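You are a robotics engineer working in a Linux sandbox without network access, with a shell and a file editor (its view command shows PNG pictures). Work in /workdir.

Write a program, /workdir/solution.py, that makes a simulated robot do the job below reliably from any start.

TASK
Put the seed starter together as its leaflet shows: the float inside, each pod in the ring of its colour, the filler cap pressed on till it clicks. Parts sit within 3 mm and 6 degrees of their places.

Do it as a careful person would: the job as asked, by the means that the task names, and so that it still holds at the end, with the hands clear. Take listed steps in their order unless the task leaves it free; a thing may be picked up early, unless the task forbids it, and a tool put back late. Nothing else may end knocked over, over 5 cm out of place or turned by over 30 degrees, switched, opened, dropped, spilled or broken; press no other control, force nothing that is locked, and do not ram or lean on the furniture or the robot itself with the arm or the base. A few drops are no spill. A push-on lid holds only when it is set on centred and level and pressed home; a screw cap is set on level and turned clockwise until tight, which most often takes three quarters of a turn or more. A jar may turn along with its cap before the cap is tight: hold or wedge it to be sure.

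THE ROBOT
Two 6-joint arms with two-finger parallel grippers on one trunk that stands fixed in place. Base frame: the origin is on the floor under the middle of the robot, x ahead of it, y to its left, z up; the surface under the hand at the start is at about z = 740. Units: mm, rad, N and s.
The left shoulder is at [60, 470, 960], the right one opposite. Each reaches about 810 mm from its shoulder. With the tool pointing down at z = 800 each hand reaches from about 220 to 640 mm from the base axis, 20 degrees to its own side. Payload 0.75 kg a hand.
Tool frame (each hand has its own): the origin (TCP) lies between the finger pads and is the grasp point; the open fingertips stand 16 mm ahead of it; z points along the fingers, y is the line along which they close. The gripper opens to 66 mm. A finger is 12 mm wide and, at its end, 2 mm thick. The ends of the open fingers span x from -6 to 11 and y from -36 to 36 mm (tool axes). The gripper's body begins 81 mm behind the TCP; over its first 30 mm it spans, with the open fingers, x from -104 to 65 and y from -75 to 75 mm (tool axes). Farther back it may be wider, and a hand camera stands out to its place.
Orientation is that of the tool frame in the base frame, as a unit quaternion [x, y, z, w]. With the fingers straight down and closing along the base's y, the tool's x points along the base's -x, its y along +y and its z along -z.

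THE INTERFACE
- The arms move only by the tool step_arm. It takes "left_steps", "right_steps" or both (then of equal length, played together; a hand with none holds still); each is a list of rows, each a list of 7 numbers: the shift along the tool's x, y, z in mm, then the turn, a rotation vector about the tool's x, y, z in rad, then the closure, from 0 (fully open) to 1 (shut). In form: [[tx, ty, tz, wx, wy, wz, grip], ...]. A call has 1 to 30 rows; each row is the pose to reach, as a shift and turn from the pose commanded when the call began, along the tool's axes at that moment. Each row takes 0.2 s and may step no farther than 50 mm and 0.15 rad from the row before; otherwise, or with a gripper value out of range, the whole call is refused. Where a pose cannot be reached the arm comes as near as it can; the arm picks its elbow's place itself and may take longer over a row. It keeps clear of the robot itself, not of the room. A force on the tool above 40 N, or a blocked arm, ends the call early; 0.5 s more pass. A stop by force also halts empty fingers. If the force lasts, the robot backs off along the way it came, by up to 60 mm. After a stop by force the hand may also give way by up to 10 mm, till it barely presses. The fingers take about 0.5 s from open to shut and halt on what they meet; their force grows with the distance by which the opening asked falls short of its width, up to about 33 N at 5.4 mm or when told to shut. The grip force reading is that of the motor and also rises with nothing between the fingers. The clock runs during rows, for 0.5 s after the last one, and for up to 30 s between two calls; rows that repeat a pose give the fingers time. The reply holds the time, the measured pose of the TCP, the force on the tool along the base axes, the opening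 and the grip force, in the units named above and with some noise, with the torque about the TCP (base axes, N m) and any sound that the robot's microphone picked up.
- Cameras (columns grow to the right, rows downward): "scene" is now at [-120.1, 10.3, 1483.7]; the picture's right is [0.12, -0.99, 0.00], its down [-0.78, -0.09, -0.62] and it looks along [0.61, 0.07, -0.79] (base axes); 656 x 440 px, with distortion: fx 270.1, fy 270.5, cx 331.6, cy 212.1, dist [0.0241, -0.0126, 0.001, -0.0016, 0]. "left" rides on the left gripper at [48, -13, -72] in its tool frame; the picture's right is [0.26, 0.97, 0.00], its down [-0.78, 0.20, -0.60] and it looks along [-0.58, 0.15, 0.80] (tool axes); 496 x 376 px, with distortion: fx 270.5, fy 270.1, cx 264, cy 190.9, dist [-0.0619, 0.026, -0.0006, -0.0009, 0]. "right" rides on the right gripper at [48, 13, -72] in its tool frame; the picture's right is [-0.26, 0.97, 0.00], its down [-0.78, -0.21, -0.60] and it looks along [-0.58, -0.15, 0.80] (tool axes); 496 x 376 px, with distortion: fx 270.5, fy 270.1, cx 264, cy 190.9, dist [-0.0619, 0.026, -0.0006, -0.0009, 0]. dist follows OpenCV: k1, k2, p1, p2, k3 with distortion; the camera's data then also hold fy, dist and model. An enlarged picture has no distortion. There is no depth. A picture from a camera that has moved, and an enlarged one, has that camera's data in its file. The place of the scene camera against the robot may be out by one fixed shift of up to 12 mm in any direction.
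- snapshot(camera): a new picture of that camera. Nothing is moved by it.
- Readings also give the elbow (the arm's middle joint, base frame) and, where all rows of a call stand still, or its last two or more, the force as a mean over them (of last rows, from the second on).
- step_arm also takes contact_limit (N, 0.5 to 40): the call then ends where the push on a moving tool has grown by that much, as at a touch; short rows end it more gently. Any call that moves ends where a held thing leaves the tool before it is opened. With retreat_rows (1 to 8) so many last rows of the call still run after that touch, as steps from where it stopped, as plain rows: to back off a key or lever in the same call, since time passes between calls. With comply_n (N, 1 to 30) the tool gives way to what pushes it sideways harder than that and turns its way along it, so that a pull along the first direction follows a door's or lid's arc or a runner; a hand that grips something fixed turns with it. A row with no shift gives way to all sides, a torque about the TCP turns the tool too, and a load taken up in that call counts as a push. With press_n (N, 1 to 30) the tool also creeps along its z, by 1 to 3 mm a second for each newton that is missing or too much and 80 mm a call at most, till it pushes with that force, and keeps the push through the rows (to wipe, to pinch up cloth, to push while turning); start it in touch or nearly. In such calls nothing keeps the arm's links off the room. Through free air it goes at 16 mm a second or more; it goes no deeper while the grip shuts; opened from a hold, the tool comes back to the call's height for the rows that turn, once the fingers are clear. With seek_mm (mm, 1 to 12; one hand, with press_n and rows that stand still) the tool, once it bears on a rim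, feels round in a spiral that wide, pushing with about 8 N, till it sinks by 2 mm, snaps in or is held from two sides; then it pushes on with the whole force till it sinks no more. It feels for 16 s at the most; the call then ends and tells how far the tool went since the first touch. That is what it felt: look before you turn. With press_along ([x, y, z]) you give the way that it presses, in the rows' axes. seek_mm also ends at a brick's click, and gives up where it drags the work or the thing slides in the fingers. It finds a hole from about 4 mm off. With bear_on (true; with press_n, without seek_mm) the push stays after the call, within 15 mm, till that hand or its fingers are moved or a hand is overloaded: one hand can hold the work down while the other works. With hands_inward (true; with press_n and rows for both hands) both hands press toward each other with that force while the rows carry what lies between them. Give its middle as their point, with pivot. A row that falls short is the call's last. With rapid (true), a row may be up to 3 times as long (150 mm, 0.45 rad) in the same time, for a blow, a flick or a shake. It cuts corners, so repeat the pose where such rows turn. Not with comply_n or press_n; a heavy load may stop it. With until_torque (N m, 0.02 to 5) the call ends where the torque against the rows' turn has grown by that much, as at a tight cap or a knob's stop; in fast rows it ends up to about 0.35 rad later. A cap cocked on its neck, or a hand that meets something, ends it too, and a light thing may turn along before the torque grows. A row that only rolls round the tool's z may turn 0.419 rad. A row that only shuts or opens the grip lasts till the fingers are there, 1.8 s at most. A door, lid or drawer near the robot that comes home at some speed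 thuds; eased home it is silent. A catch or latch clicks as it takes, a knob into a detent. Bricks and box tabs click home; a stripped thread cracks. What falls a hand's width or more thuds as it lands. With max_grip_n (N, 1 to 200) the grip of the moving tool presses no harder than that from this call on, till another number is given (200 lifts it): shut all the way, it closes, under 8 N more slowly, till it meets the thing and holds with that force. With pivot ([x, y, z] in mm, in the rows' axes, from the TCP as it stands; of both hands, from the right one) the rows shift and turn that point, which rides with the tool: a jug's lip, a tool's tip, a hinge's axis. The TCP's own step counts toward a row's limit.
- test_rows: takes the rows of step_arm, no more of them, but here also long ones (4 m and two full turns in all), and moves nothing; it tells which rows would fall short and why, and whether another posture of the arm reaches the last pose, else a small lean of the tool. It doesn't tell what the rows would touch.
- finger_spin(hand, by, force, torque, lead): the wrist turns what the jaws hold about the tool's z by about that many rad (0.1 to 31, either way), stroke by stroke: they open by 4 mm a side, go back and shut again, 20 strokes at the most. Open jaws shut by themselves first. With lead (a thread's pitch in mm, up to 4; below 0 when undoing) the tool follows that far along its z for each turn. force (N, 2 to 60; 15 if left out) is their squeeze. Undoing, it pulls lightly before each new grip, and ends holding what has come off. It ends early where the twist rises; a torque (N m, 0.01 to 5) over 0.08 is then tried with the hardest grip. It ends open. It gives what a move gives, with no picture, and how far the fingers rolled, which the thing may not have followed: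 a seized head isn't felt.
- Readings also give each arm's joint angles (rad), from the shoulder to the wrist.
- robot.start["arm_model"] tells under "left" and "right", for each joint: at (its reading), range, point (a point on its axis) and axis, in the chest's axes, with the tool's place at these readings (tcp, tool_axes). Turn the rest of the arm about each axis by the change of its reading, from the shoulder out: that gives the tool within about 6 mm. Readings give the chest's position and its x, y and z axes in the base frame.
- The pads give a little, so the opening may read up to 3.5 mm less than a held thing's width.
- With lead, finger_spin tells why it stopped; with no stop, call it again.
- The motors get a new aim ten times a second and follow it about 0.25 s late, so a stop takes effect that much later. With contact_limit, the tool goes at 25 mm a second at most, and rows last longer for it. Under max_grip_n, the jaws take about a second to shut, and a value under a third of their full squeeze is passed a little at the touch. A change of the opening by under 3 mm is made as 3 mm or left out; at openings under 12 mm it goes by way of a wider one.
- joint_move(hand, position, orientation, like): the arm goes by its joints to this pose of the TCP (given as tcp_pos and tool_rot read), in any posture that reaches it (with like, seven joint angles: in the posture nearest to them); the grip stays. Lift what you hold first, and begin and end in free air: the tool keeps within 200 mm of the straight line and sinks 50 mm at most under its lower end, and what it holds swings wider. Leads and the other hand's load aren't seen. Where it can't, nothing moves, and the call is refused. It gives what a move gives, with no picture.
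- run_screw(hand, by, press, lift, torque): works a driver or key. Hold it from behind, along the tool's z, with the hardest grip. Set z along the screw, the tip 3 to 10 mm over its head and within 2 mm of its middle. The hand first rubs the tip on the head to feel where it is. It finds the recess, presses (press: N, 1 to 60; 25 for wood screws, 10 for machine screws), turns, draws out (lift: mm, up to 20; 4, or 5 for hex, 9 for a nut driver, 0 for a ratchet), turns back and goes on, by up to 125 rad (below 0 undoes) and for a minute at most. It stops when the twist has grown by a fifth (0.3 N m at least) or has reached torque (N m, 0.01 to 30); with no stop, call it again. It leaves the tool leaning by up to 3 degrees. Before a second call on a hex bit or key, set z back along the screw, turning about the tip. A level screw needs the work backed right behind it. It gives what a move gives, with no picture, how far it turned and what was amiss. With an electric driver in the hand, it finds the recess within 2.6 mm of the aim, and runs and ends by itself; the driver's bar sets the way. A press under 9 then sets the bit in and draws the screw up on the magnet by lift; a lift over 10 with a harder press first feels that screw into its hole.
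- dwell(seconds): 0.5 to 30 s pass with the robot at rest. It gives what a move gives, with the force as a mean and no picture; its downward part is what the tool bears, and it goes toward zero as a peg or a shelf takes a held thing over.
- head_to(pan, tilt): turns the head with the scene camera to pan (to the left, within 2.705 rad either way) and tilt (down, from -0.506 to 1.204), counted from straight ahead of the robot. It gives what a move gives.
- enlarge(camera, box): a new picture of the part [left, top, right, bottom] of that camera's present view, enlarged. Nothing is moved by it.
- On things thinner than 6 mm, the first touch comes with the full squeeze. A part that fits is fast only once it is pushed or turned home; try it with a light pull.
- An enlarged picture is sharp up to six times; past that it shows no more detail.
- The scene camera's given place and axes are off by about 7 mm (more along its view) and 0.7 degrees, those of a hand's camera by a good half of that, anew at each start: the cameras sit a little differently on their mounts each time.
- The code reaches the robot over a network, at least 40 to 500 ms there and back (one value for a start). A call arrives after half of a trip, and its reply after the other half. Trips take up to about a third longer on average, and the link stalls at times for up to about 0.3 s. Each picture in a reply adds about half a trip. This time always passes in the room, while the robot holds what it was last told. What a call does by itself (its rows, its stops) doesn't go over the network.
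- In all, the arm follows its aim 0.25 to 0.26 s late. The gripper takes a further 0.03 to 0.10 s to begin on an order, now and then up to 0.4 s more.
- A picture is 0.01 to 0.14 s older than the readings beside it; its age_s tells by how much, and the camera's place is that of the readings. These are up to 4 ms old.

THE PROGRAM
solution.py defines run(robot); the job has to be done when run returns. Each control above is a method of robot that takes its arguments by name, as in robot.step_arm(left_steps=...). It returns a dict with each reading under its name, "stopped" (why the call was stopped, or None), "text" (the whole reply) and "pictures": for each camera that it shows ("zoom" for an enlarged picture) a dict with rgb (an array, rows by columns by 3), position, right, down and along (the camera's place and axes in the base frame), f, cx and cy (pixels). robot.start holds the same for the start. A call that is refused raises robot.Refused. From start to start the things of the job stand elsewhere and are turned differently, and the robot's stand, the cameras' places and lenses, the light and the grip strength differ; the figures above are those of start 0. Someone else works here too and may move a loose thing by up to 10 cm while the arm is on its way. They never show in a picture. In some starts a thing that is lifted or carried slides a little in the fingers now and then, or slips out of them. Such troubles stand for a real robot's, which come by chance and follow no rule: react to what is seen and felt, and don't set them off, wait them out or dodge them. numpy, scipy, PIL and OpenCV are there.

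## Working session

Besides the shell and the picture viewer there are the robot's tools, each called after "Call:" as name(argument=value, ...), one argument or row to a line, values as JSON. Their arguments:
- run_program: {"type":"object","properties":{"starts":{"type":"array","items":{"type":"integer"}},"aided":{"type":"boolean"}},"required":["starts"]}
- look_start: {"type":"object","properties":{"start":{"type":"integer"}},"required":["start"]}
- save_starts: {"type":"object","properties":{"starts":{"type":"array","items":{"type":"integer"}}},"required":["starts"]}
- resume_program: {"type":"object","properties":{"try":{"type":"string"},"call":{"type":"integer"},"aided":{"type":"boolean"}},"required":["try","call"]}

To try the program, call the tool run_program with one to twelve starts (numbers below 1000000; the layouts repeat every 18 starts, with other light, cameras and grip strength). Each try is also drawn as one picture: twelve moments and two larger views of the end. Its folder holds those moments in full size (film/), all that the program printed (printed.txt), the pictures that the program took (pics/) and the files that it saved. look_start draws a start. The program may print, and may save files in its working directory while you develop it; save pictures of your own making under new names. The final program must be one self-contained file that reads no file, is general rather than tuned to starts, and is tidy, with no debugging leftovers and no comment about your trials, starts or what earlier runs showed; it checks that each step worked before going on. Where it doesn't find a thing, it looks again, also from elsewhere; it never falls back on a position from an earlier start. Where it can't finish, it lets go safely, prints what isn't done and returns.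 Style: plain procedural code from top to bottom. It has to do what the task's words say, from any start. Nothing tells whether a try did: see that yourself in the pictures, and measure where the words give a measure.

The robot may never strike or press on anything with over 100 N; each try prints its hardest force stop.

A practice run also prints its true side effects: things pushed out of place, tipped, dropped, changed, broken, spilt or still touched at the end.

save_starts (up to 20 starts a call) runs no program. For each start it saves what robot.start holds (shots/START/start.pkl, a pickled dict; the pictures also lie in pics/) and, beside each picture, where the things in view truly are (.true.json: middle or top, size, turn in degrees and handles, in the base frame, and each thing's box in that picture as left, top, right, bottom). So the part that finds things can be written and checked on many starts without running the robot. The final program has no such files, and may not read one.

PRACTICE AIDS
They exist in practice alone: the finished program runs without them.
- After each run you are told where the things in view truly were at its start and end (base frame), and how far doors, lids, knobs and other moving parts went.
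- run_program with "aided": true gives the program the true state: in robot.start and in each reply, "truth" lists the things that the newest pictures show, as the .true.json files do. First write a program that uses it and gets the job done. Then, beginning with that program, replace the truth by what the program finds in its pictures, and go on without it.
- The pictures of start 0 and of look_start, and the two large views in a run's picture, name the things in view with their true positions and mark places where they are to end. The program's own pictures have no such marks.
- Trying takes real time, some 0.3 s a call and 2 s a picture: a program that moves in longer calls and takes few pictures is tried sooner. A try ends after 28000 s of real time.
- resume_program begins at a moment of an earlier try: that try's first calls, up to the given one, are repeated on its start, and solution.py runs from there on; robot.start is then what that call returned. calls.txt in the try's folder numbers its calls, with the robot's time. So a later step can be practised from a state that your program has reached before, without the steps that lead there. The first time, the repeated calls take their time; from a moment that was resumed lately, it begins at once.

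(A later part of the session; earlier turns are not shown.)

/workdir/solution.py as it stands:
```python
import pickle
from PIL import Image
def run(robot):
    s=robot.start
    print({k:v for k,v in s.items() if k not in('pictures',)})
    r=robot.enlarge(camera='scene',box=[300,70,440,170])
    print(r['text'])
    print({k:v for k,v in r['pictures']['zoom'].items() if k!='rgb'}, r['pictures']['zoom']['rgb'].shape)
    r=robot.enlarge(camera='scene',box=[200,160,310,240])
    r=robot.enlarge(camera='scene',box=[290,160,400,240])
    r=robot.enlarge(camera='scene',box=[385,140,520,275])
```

View /workdir/pics/all0.png

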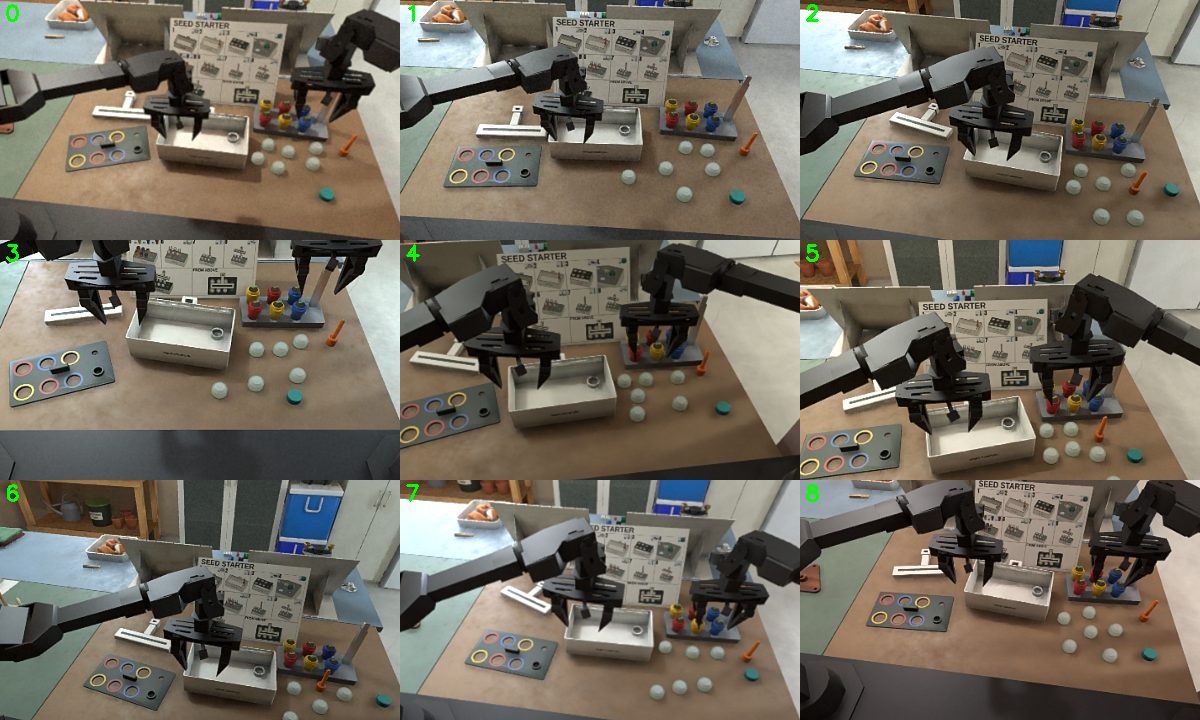

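View /workdir/pics/all1.png

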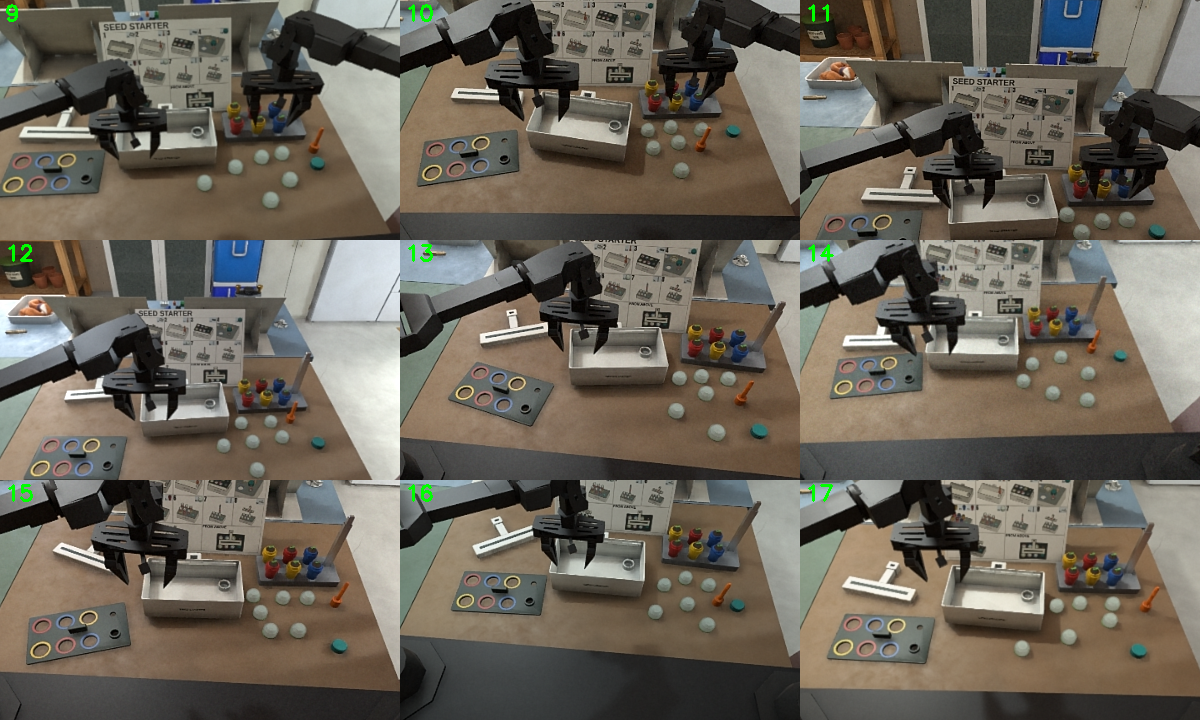

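```bash
mkdir -p /workdir/dev; cd /workdir; cat > dev/base.py <<'E'
import pickle, os, time
import numpy as np
from scipy.spatial.transform import Rotation as Rot
LOG=[]
CMD={}
def pose(r,h):
    return np.array(r[h+'_tcp_pos'],float),Rot.from_quat(r[h+'_tool_rot']).as_matrix()
def toolR(yaw,tilt=0.0):
    return Rot.from_euler('z',yaw).as_matrix()@Rot.from_euler('y',-tilt).as_matrix()@np.diag([-1.,1,-1])
def call(robot,name,tag='',**k):
    t=time.time()
    r=getattr(robot,name)(**k)
    LOG.append((name,tag,k,r,{h:(c[0].copy(),c[1].copy()) for h,c in CMD.items()},time.time()-t))
    return r
def rows_to(h,p,R,g,n):
    p0,R0=CMD[h]
    d=R0.T@(np.array(p)-p0); w=Rot.from_matrix(R0.T@R).as_rotvec()
    return [[*(d*(i+1)/n),*(w*(i+1)/n),g] for i in range(n)]
def go(robot,goals,step=35,hold=0,tag='',**k):
    n=1
    for h,(p,R,g) in goals.items():
        p0,R0=CMD[h]
        n=max(n,int(np.ceil(np.linalg.norm(np.array(p)-p0)/step)),int(np.ceil(Rot.from_matrix(R0.T@R).magnitude()/0.12)))
    for h,(p,R,g) in goals.items():
        rr=rows_to(h,p,R,g,n)
        k[h+'_steps']=[[float(x) for x in q] for q in rr+[rr[-1]]*hold]
        CMD[h]=(np.array(p,float),R)
    return call(robot,'step_arm',tag,**k)
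def init(robot):
    for h in('left','right'):CMD[h]=pose(robot.start,h)
    LOG.append(('start','',{},robot.start,dict(CMD),0))
def save():
    pickle.dump(LOG,open('log.pkl','wb'))
E
cat > dev/e1.py <<'E'
def run(robot):
    init(robot)
    print(os.getcwd(),os.listdir('.'))
    r=go(robot,{'left':([300,560,1080],toolR(0.3),0),'right':([300,-560,1080],toolR(-0.3),0)})
    print(r['text'],list(r['pictures']))
    r=call(robot,'head_to',pan=0,tilt=0.85)
    print(r['text'],list(r['pictures']))
    r=call(robot,'snapshot',camera='scene')
    print(r['text'],list(r.keys()))
    p=r['pictures']['scene']
    def px(X):
        d=np.array(X)-p['position'];z=d@p['along']
        return np.array([d@p['right']/z*p['f']+p['cx'],d@p['down']/z*p['f']+p['cy']])
    for X in [(780,80,1000),(780,-60,1000),(750,80,860),(750,-60,860),(600,300,750),(515,39,780),(448,371,754),(640,-270,800),(480,-300,750)]:
        c=px(X)
        r=call(robot,'enlarge',camera='scene',box=[int(c[0]-54),int(c[1]-36),int(c[0]+55),int(c[1]+37)])
        print(r['text'],list(r.keys()))
    r=call(robot,'test_rows',right_steps=[[-300,500,250,0,0,0,0]])
    print(r)
    save()
    print([(l[0],round(l[-1],2)) for l in LOG])
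E
cat dev/base.py dev/e1.py > solution.py
```

```text
(no output)
```

Call:
run_program(
  starts=[0],
)

```text
start 0: the program ran to its end; ended at 6 s after 13 calls; force stops 0; side effects: none; picture: runs/003_start0/film.png
truly, at the start (base frame, mm): seed starter tank middle [515.0, 39.0, 782.0], turned -92.0 degrees; level float middle [514.0, -439.0, 790.0], turned -103.0 degrees; grow deck middle [448.0, 371.0, 754.0], turned -72.0 degrees; red seed pod middle [667.0, -244.0, 785.0], turned -94.0 degrees; pod dome middle [453.0, -148.0, 755.0], turned -92.0 degrees; blue seed pod middle [594.0, -306.0, 785.0], turned -94.0 degrees; pod dome middle [423.0, -213.0, 755.0], turned -98.0 degrees; yellow seed pod middle [672.0, -176.0, 785.0], turned -94.0 degrees; pod dome middle [452.0, -328.0, 755.0], turned -94.0 degrees; yellow seed pod middle [599.0, -238.0, 785.0], turned -94.0 degrees; pod dome middle [518.0, -185.0, 755.0], turned -90.0 degrees; red seed pod middle [604.0, -171.0, 785.0], turned -94.0 degrees; pod dome middle [495.0, -252.0, 755.0], turned -86.0 degrees; blue seed pod middle [662.0, -311.0, 785.0], turned -94.0 degrees; pod dome middle [520.0, -348.0, 755.0], turned -89.0 degrees; lamp post middle [643.0, -374.0, 847.0], turned -94.0 degrees
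truly, at the end (base frame, mm): seed starter tank middle [515.0, 39.0, 782.0], turned -92.0 degrees; level float middle [514.0, -439.0, 790.0], turned -103.0 degrees; grow deck middle [448.0, 371.0, 754.0], turned -72.0 degrees; red seed pod middle [667.0, -244.0, 785.0], turned -94.0 degrees; pod dome middle [453.0, -148.0, 755.0], turned -92.0 degrees; blue seed pod middle [594.0, -306.0, 785.0], turned -94.0 degrees; pod dome middle [423.0, -213.0, 755.0], turned -98.0 degrees; yellow seed pod middle [672.0, -176.0, 785.0], turned -94.0 degrees; pod dome middle [452.0, -328.0, 755.0], turned -94.0 degrees; yellow seed pod middle [599.0, -238.0, 785.0], turned -94.0 degrees; pod dome middle [518.0, -185.0, 755.0], turned -90.0 degrees; red seed pod middle [604.0, -171.0, 785.0], turned -94.0 degrees; pod dome middle [495.0, -252.0, 755.0], turned -86.0 degrees; blue seed pod middle [662.0, -311.0, 785.0], turned -94.0 degrees; pod dome middle [520.0, -348.0, 755.0], turned -89.0 degrees; lamp post middle [643.0, -374.0, 847.0], turned -94.0 degrees
l_rot: [-0.151, 0.988, -0.009, -0.003]
left_contact_force: [-2.8, -1.4, -4.3]
left_moment: [0.05, -0.19, 0.01]
left_finger_gap: 66.0
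left_gripper_force: 0.1
left_joint angles: [-0.375, -0.34, 0.0, 1.869, 0.017, 1.623, -0.072]
left_elbow: [19.0, 454.2, 1263.0]
right_tcp_pos: [299.0, -559.0, 1076.1]
right_tool_rot: [0.15, 0.989, 0.006, 0.0]
right_contact_force: [-3.7, 2.3, -3.0]
right_moment: [-0.13, -0.16, -0.05]
right_finger_gap: 66.0
right_gripper_force: 0.1
right_joint angles: [-0.365, -0.34, 0.0, 1.868, 0.012, 1.618, -0.066]
right_elbow: [19.0, -453.8, 1262.9]
chest position: [-0.1, -0.0, 960.1]
chest axes: [[1.0, 0.0, 0.0], [0.0, 1.0, 0.0], [0.0, 0.0, 1.0]]
head pan, tilt: [0.002, 0.852] []
taken ['stopped', 'text', 'taken', 'pictures']
6.03 times; it has an f, cx and cy of its own ['stopped', 'text', '6.03 times; it has an f, cx and cy of its own', 'pictures']
6.02 times; it has an f, cx and cy of its own ['stopped', 'text', '6.02 times; it has an f, cx and cy of its own', 'pictures']
6.03 times; it has an f, cx and cy of its own ['stopped', 'text', '6.03 times; it has an f, cx and cy of its own', 'pictures']
6.02 times; it has an f, cx and cy of its own ['stopped', 'text', '6.02 times; it has an f, cx and cy of its own', 'pictures']
6.07 times; it has an f, cx and cy of its own ['stopped', 'text', '6.07 times; it has an f, cx and cy of its own', 'pictures']
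6.03 times; it has an f, cx and cy of its own ['stopped', 'text', '6.03 times; it has an f, cx and cy of its own', 'pictures']
6.10 times; it has an f, cx and cy of its own ['stopped', 'text', '6.10 times; it has an f, cx and cy of its own', 'pictures']
6.04 times; it has an f, cx and cy of its own ['stopped', 'text', '6.04 times; it has an f, cx and cy of its own', 'pictures']
6.04 times; it has an f, cx and cy of its own ['stopped', 'text', '6.04 times; it has an f, cx and cy of its own', 'pictures']
{'stopped': None, 'text': 'right hand would fall short: row 1 (row 1: the arm is stretched; short by 172.0 mm and 0.0 rad; no clear posture reaches the last pose from here)', 'right hand would fall short': 'row 1 (row 1: the arm is stretched; short by 172.0 mm and 0.0 rad; no clear posture reaches the last pose from here)', 'pictures': {}}
[('start', 0), ('step_arm', 1.38), ('head_to', 0.45), ('snapshot', 0.61), ('enlarge', 0.49), ('enlarge', 0.4), ('enlarge', 0.41), ('enlarge', 0.37), ('enlarge', 0.41), ('enlarge', 0.4), ('enlarge', 0.42), ('enlarge', 0.42), ('enlarge', 0.41), ('test_rows', 0.12)]
```

```bash
cd /workdir; ls runs/003_start0 runs/003_start0/pics; head -30 runs/003_start0/printed.txt; cat > dev/mont.py <<'E'
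import sys,cv2,numpy as np
out=sys.argv[1];nc=int(sys.argv[2]);sc=float(sys.argv[3])
ims=[cv2.imread(f) for f in sys.argv[4:]]
ims=[cv2.resize(i,None,fx=sc,fy=sc,interpolation=cv2.INTER_AREA if sc<1 else cv2.INTER_CUBIC) for i in ims]
H=max(i.shape[0] for i in ims);W=max(i.shape[1] for i in ims)
nr=(len(ims)+nc-1)//nc
M=np.zeros((H*nr,W*nc,3),np.uint8)
for k,(i,f) in enumerate(zip(ims,sys.argv[4:])):
    cv2.putText(i,f.split('/')[-1][:-4],(3,14),0,0.45,(0,255,0),1)
    M[k//nc*H:k//nc*H+i.shape[0],k%nc*W:k%nc*W+i.shape[1]]=i
cv2.imwrite(out,M)
E
P=runs/003_start0/pics; python3 dev/mont.py pics/a.png 2 1.2 $(ls $P/*zoom.png | head -4)
```

```text
runs/003_start0:
calls.txt
film
film.png
log.pkl
pics
printed.txt
solution.py

runs/003_start0/pics:
000_left.json
000_left.png
000_right.json
000_right.png
000_scene.json
000_scene.png
003_scene.json
003_scene.png
004_zoom.json
004_zoom.png
005_zoom.json
005_zoom.png
006_zoom.json
006_zoom.png
007_zoom.json
007_zoom.png
008_zoom.json
008_zoom.png
009_zoom.json
009_zoom.png
010_zoom.json
010_zoom.png
011_zoom.json
011_zoom.png
012_zoom.json
012_zoom.png
/workdir/runs/003_start0 ['.link', 'solution.py', 'printed.txt', 'pics']
clock: 3.4
left_tcp_pos: [297.3, 558.9, 1075.4]
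left_tool_rot: [-0.152, 0.988, -0.009, -0.002]
left_contact_force: [-3.8, -0.6, -3.7]
left_moment: [0.05, -0.17, 0.02]
left_finger_gap: 66.0
left_gripper_force: 0.1
left_joint angles: [-0.372, -0.342, 0.0, 1.871, 0.017, 1.621, -0.066]
left_elbow: [19.0, 454.2, 1263.0]
right_tcp_pos: [298.9, -559.1, 1076.0]
right_tool_rot: [0.15, 0.989, 0.005, 0.0]
right_contact_force: [-2.5, 1.3, -3.1]
right_moment: [-0.11, -0.17, -0.03]
right_finger_gap: 66.0
right_gripper_force: 0.1
right_joint angles: [-0.365, -0.34, 0.0, 1.868, 0.01, 1.618, -0.065]
right_elbow: [19.0, -453.8, 1262.9]
left joints allow a turn about the tool's z of: [2.967, -3.142]
right joints allow a turn about the tool's z of: [2.967, -2.967]
chest position: [-0.1, -0.0, 960.1]
chest axes: [[1.0, 0.0, 0.0], [0.0, 1.0, 0.0], [0.0, 0.0, 1.0]]
head pan, tilt: [0.119, 0.908] []
clock: 4.5
left_tcp_pos: [297.3, 559.5, 1075.5]
left_tool_rot: [-0.151, 0.988, -0.009, -0.003]
left_contact_force: [-2.8, -1.4, -4.3]
left_moment: [0.05, -0.19, 0.01]
left_finger_gap: 66.0
left_gripper_force: 0.1
```

View /workdir/pics/a.png

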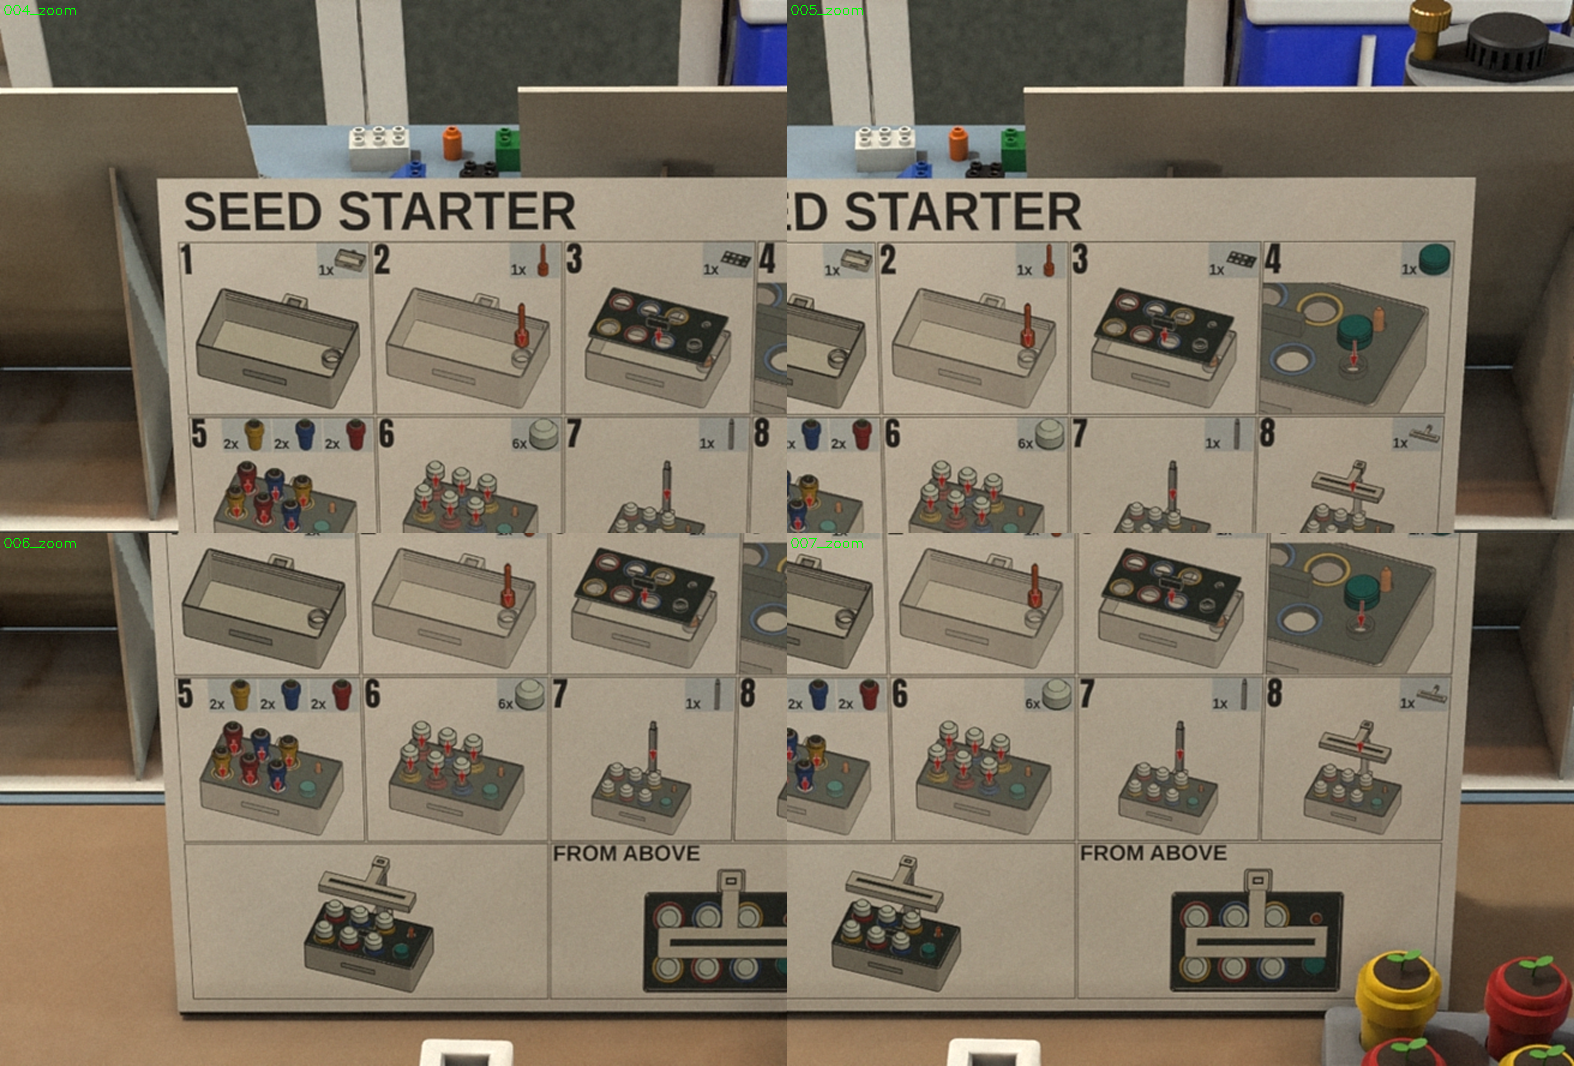

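```bash
cd /workdir; P=runs/003_start0/pics; python3 dev/mont.py pics/a.png 2 1.2 $P/008_zoom.png $P/009_zoom.png $P/011_zoom.png $P/003_scene.png
```

```text
(no output)
```

View /workdir/pics/a.png

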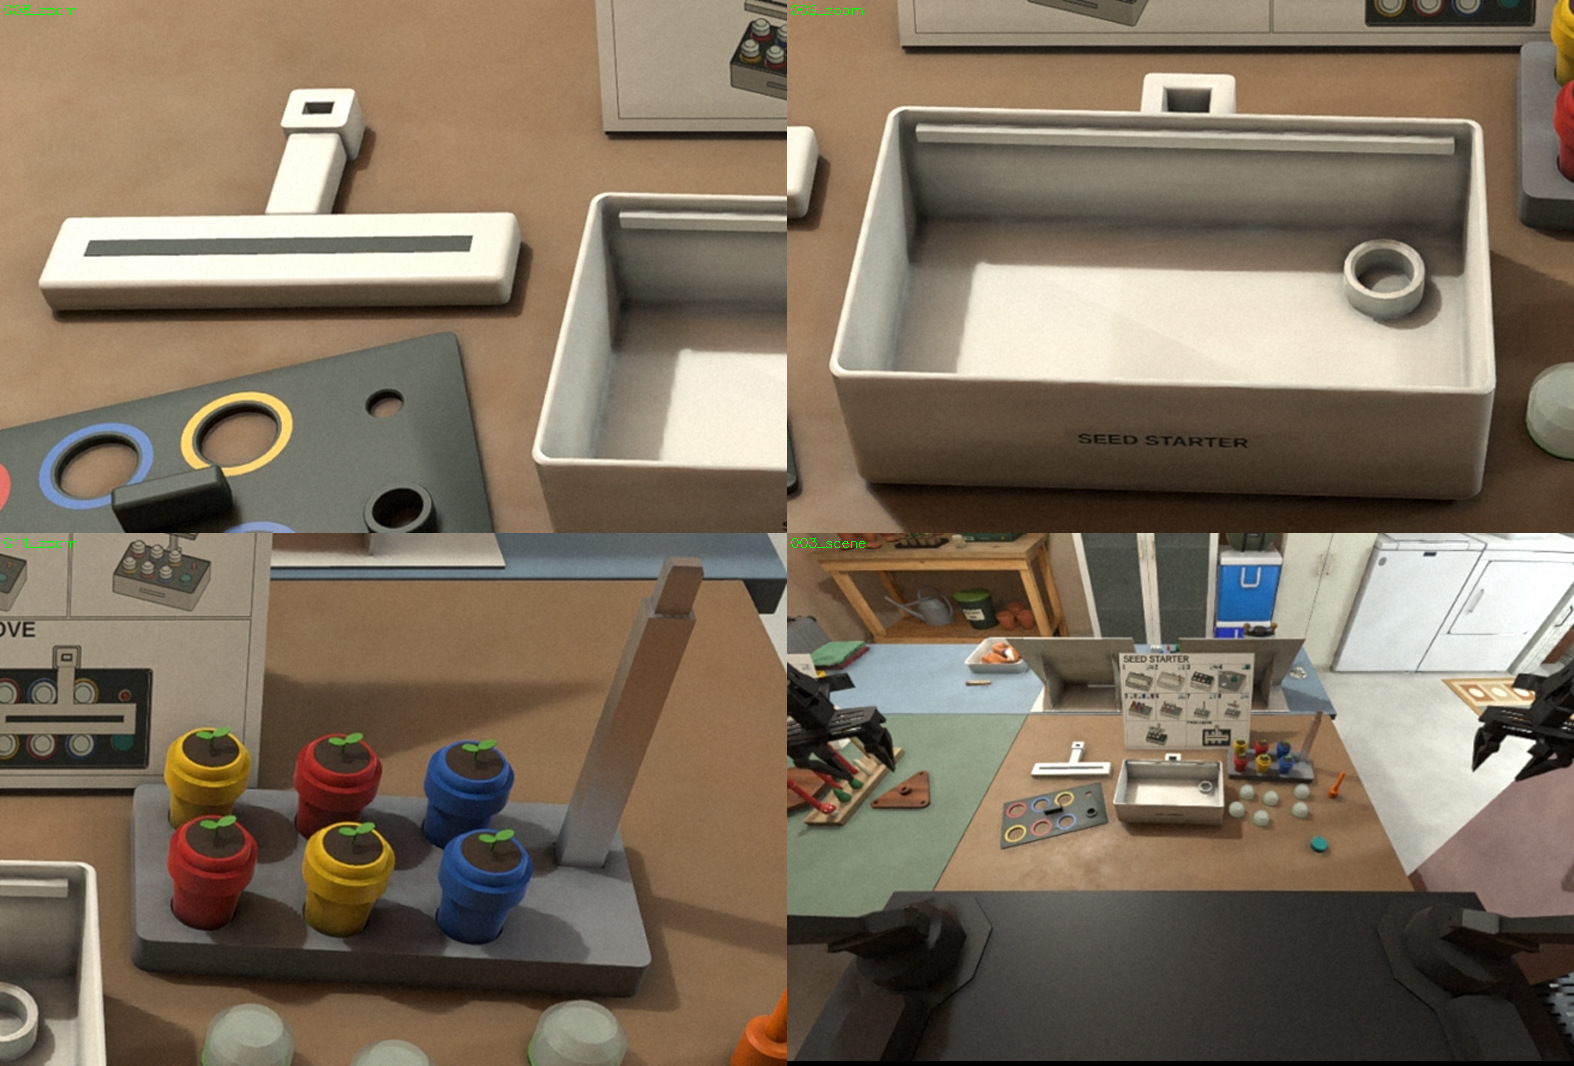

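```bash
cd /workdir; cat >> dev/base.py <<'E'
SH={'left':np.array([60.,470,960]),'right':np.array([60.,-470,960])}
CAMP={'left':np.array([48.,-13,-72]),'right':np.array([48.,13,-72])}
CAMA={'left':np.array([-.58,.15,.8]),'right':np.array([-.58,-.15,.8])}
def radial(h,p):
    return np.arctan2(p[1]-SH[h][1],p[0]-SH[h][0])
def reach(h,p,R):
    return np.linalg.norm(np.array(p)-R[:,2]*199.7-SH[h])
def viewpose(h,X,dist,tilt,dyaw=0,lead=0.0):
    R=toolR(radial(h,X)+dyaw,tilt)
    a=CAMA[h]*(1-lead)+np.array([0,0,1.])*lead;a/=np.linalg.norm(a)
    return np.array(X)-R@(CAMP[h]+a*dist),R
def px(p,X):
    d=np.array(X)-p['position'];z=d@p['along']
    return np.array([d@p['right']/z*p['f']+p['cx'],d@p['down']/z*p['f']+p['cy']])
def zoomat(robot,cam,p,X,z,tag=''):
    H,W=p['rgb'].shape[:2];c=px(p,X);w,hh=W/z,H/z
    l=int(np.clip(c[0]-w/2,0,W-w));t=int(np.clip(c[1]-hh/2,0,H-hh))
    return call(robot,'enlarge',tag,camera=cam,box=[l,t,int(l+w),int(t+hh)])
E
cat > dev/e2.py <<'E'
def view(robot,h,X,dist,tilt,dyaw=0,z=2,tag='',lead=0.15):
    p,R=viewpose(h,X,dist,tilt,dyaw,lead)
    print(tag,np.round(p),round(reach(h,p,R)))
    r=go(robot,{h:(p,R,0)},hold=2,tag=tag)
    if r['stopped']:print(r['stopped'])
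    s=call(robot,'snapshot',tag,camera=h)['pictures'][h]
    if z:zoomat(robot,h,s,X,z,tag)
def run(robot):
    init(robot)
    go(robot,{'left':([300,560,1080],toolR(0.3),0),'right':([300,-560,1080],toolR(-0.3),0)})
    call(robot,'head_to',pan=0,tilt=0.85)
    s=call(robot,'snapshot',camera='scene')['pictures']['scene']
    for X in [(600,300,750),(515,39,780),(448,371,754),(640,-290,820),(480,-300,750)]:zoomat(robot,'scene',s,X,6,'scene')
    for g in (0,0.25,0.5,0.75,1):
        r=go(robot,{h:(*CMD[h],g) for h in CMD},hold=3,tag='fing')
        for h in CMD:call(robot,'snapshot','fing',camera=h)
    D=(448,371,754)
    for tilt,dy,dist in[(0,0,330),(-0.4,0,300),(0.3,0,300),(0,0.7,300),(0,-0.7,300),(-0.3,0,200)]:
        view(robot,'left',D,dist,tilt,dy,0,'deck')
    L=(620,290,755)
    for tilt,dy,dist in[(0,0,300),(0.3,0,300),(0,0.7,280),(0.2,-0.7,280)]:
        view(robot,'left',L,dist,tilt,dy,0,'lamp')
    T=(500,39,800)
    for tilt,dy,dist in[(0,0,330),(0.3,0,330),(0.,0.7,300),(0.2,-0.6,300)]:
        view(robot,'left',T,dist,tilt,dy,2,'tank')
    go(robot,{'left':([300,560,1080],toolR(0.3),0)})
    go(robot,{'right':([330,-200,1050],toolR(0.7),0)})
    for tilt,dy,dist in[(0,0,330),(0.3,0,330),(0.,-0.7,300),(0.2,0.6,300)]:
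        view(robot,'right',T,dist,tilt,dy,2,'tank')
    view(robot,'right',(600,-171,800),230,0.3,0,4,'pod')
    view(robot,'right',(600,-171,800),170,0.6,0,3,'pod')
    view(robot,'right',(423,-213,755),200,0.6,0,4,'dome')
    view(robot,'right',(423,-213,755),200,-0.2,0,4,'dome')
    view(robot,'right',(360,-350,750),200,-0.2,0,3,'cap')
    view(robot,'right',(360,-350,750),170,0.5,0,3,'cap')
    view(robot,'right',(514,-439,790),230,0.5,0,2,'float')
    view(robot,'right',(643,-374,860),280,0.5,0,0,'post')
    view(robot,'right',(643,-374,940),180,0.5,0,3,'post')
    view(robot,'right',(643,-374,940),180,0.5,0.7,3,'post')
    save()
E
cat dev/base.py dev/e2.py > solution.py
```

```text
(no output)
```

Call:
run_program(
  starts=[0],
  aided=true,
)

```text
start 0: the program ran to its end; ended at 86 s after 98 calls; force stops 0; side effects: none; picture: runs/004_start0/film.png
truly, at the start (base frame, mm): seed starter tank middle [515.0, 39.0, 782.0], turned -92.0 degrees; level float middle [514.0, -439.0, 790.0], turned -103.0 degrees; grow deck middle [448.0, 371.0, 754.0], turned -72.0 degrees; red seed pod middle [667.0, -244.0, 785.0], turned -94.0 degrees; pod dome middle [453.0, -148.0, 755.0], turned -92.0 degrees; blue seed pod middle [594.0, -306.0, 785.0], turned -94.0 degrees; pod dome middle [423.0, -213.0, 755.0], turned -98.0 degrees; yellow seed pod middle [672.0, -176.0, 785.0], turned -94.0 degrees; pod dome middle [452.0, -328.0, 755.0], turned -94.0 degrees; yellow seed pod middle [599.0, -238.0, 785.0], turned -94.0 degrees; pod dome middle [518.0, -185.0, 755.0], turned -90.0 degrees; red seed pod middle [604.0, -171.0, 785.0], turned -94.0 degrees; pod dome middle [495.0, -252.0, 755.0], turned -86.0 degrees; blue seed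 pod middle [662.0, -311.0, 785.0], turned -94.0 degrees; pod dome middle [520.0, -348.0, 755.0], turned -89.0 degrees; lamp post middle [643.0, -374.0, 847.0], turned -94.0 degrees
truly, at the end (base frame, mm): seed starter tank middle [515.0, 39.0, 782.0], turned -92.0 degrees; level float middle [514.0, -439.0, 790.0], turned -103.0 degrees; grow deck middle [448.0, 371.0, 754.0], turned -72.0 degrees; red seed pod middle [667.0, -244.0, 785.0], turned -94.0 degrees; pod dome middle [453.0, -148.0, 755.0], turned -92.0 degrees; blue seed pod middle [594.0, -306.0, 785.0], turned -94.0 degrees; pod dome middle [423.0, -213.0, 755.0], turned -98.0 degrees; yellow seed pod middle [672.0, -176.0, 785.0], turned -94.0 degrees; pod dome middle [452.0, -328.0, 755.0], turned -94.0 degrees; yellow seed pod middle [599.0, -238.0, 785.0], turned -94.0 degrees; pod dome middle [518.0, -185.0, 755.0], turned -90.0 degrees; red seed pod middle [604.0, -171.0, 785.0], turned -94.0 degrees; pod dome middle [495.0, -252.0, 755.0], turned -86.0 degrees; blue seed pod middle [662.0, -311.0, 785.0], turned -94.0 degrees; pod dome middle [520.0, -348.0, 755.0], turned -89.0 degrees; lamp post middle [643.0, -374.0, 847.0], turned -94.0 degrees
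deck [325. 371. 963.] 348
deck [418. 352. 964.] 492
deck [293. 383. 899.] 230
deck [366. 302. 938.] 391
deck [366. 440. 938.] 355
deck [424. 364. 864.] 448
lamp [513. 297. 939.] 517
lamp [466. 312. 900.] 399
lamp [542. 233. 922.] 561
lamp [534. 383. 900.] 475
tank [ 394.  101. 1009.] 557
tank [353. 140. 965.] 430
tank [394.  21. 984.] 603
tank [447. 170. 959.] 501
tank [ 399.  -31. 1009.] 608
tank [362. -74. 965.] 481
tank [393.  49. 984.] 656
tank [458. -95. 959.] 553
pod [ 502. -205.  898.] 474
pod [ 532. -198.  839.] 434
dome [ 334. -260.  806.] 233
dome [ 389. -221.  862.] 462
cap [ 325. -350.  857.] 343
cap [ 293. -367.  796.] 160
float [ 394. -430.  866.] 254
post [ 479. -377.  961.] 378
post [ 565. -376.  991.] 466
post [ 585. -426.  991.] 507
```

```bash
cd /workdir; P=runs/004_start0/pics; ls $P/*.png | xargs -n1 basename | tr '\n' ' '; python3 dev/mont.py pics/a.png 3 1.0 $P/010_left.png $P/016_left.png $P/022_left.png  $P/011_right.png $P/017_right.png $P/023_right.png $P/025_left.png $P/029_left.png $P/035_left.png
```

```text
000_left.png 000_right.png 000_scene.png 003_scene.png 004_zoom.png 005_zoom.png 006_zoom.png 007_zoom.png 008_zoom.png 010_left.png 011_right.png 013_left.png 014_right.png 017_left.png 018_right.png 020_left.png 021_right.png 023_left.png 024_right.png 027_left.png 029_left.png 031_left.png 034_left.png 036_left.png 039_left.png 041_left.png 043_left.png 046_left.png 048_left.png 051_left.png 052_zoom.png 054_left.png 055_zoom.png 057_left.png 058_zoom.png 061_left.png 062_zoom.png 067_right.png 068_zoom.png 070_right.png 071_zoom.png 074_right.png 075_zoom.png 077_right.png 078_zoom.png 081_right.png 082_zoom.png 084_right.png 085_zoom.png 087_right.png 088_zoom.png 090_right.png 091_zoom.png 094_right.png 095_zoom.png 097_right.png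 098_zoom.png 100_right.png 101_zoom.png 104_right.png 106_right.png 107_zoom.png 109_right.png 110_zoom.png [ WARN:0@0.016] global loadsave.cpp:275 findDecoder imread_('runs/004_start0/pics/016_left.png'): can't open/read file: check file path/integrity
[ WARN:0@0.016] global loadsave.cpp:275 findDecoder imread_('runs/004_start0/pics/022_left.png'): can't open/read file: check file path/integrity
[ WARN:0@0.023] global loadsave.cpp:275 findDecoder imread_('runs/004_start0/pics/017_right.png'): can't open/read file: check file path/integrity
[ WARN:0@0.023] global loadsave.cpp:275 findDecoder imread_('runs/004_start0/pics/023_right.png'): can't open/read file: check file path/integrity
[ WARN:0@0.023] global loadsave.cpp:275 findDecoder imread_('runs/004_start0/pics/025_left.png'): can't open/read file: check file path/integrity
[ WARN:0@0.030] global loadsave.cpp:275 findDecoder imread_('runs/004_start0/pics/035_left.png'): can't open/read file: check file path/integrity
Traceback (most recent call last):
  File "/workdir/dev/mont.py", line 4, in <module>
    ims=[cv2.resize(i,None,fx=sc,fy=sc,interpolation=cv2.INTER_AREA if sc<1 else cv2.INTER_CUBIC) for i in ims]
         ~~~~~~~~~~^^^^^^^^^^^^^^^^^^^^^^^^^^^^^^^^^^^^^^^^^^^^^^^^^^^^^^^^^^^^^^^^^^^^^^^^^^^^^^
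cv2.error: OpenCV(4.12.0) /io/opencv/modules/imgproc/src/resize.cpp:4208: error: (-215:Assertion failed) !ssize.empty() in function 'resize'
```

View /workdir/pics/a.png

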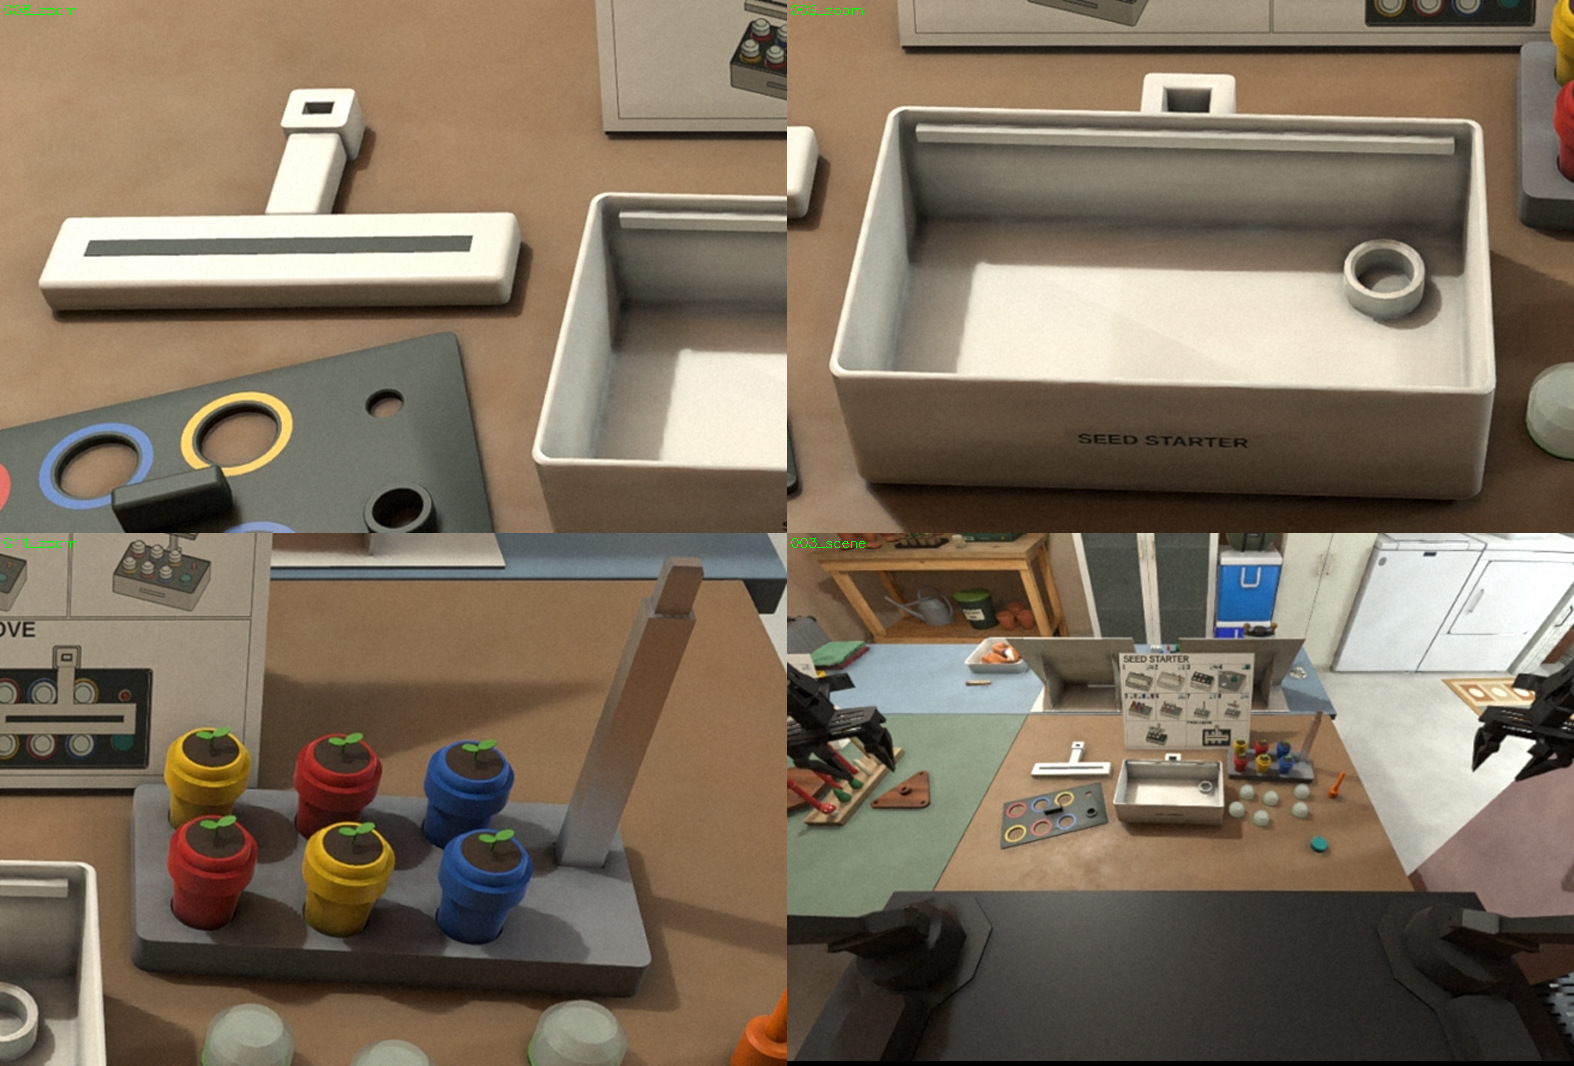

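```bash
cd /workdir; P=runs/004_start0/pics; python3 dev/mont.py pics/a.png 3 1.0 $P/010_left.png $P/017_left.png $P/023_left.png  $P/011_right.png $P/024_right.png $P/027_left.png $P/029_left.png $P/043_left.png $P/051_left.png;  python3 dev/mont.py pics/b.png 3 1.0 $P/082_zoom.png $P/085_zoom.png $P/088_zoom.png $P/091_zoom.png $P/095_zoom.png $P/098_zoom.png $P/101_zoom.png $P/107_zoom.png $P/052_zoom.png
```

```text
(no output)
```

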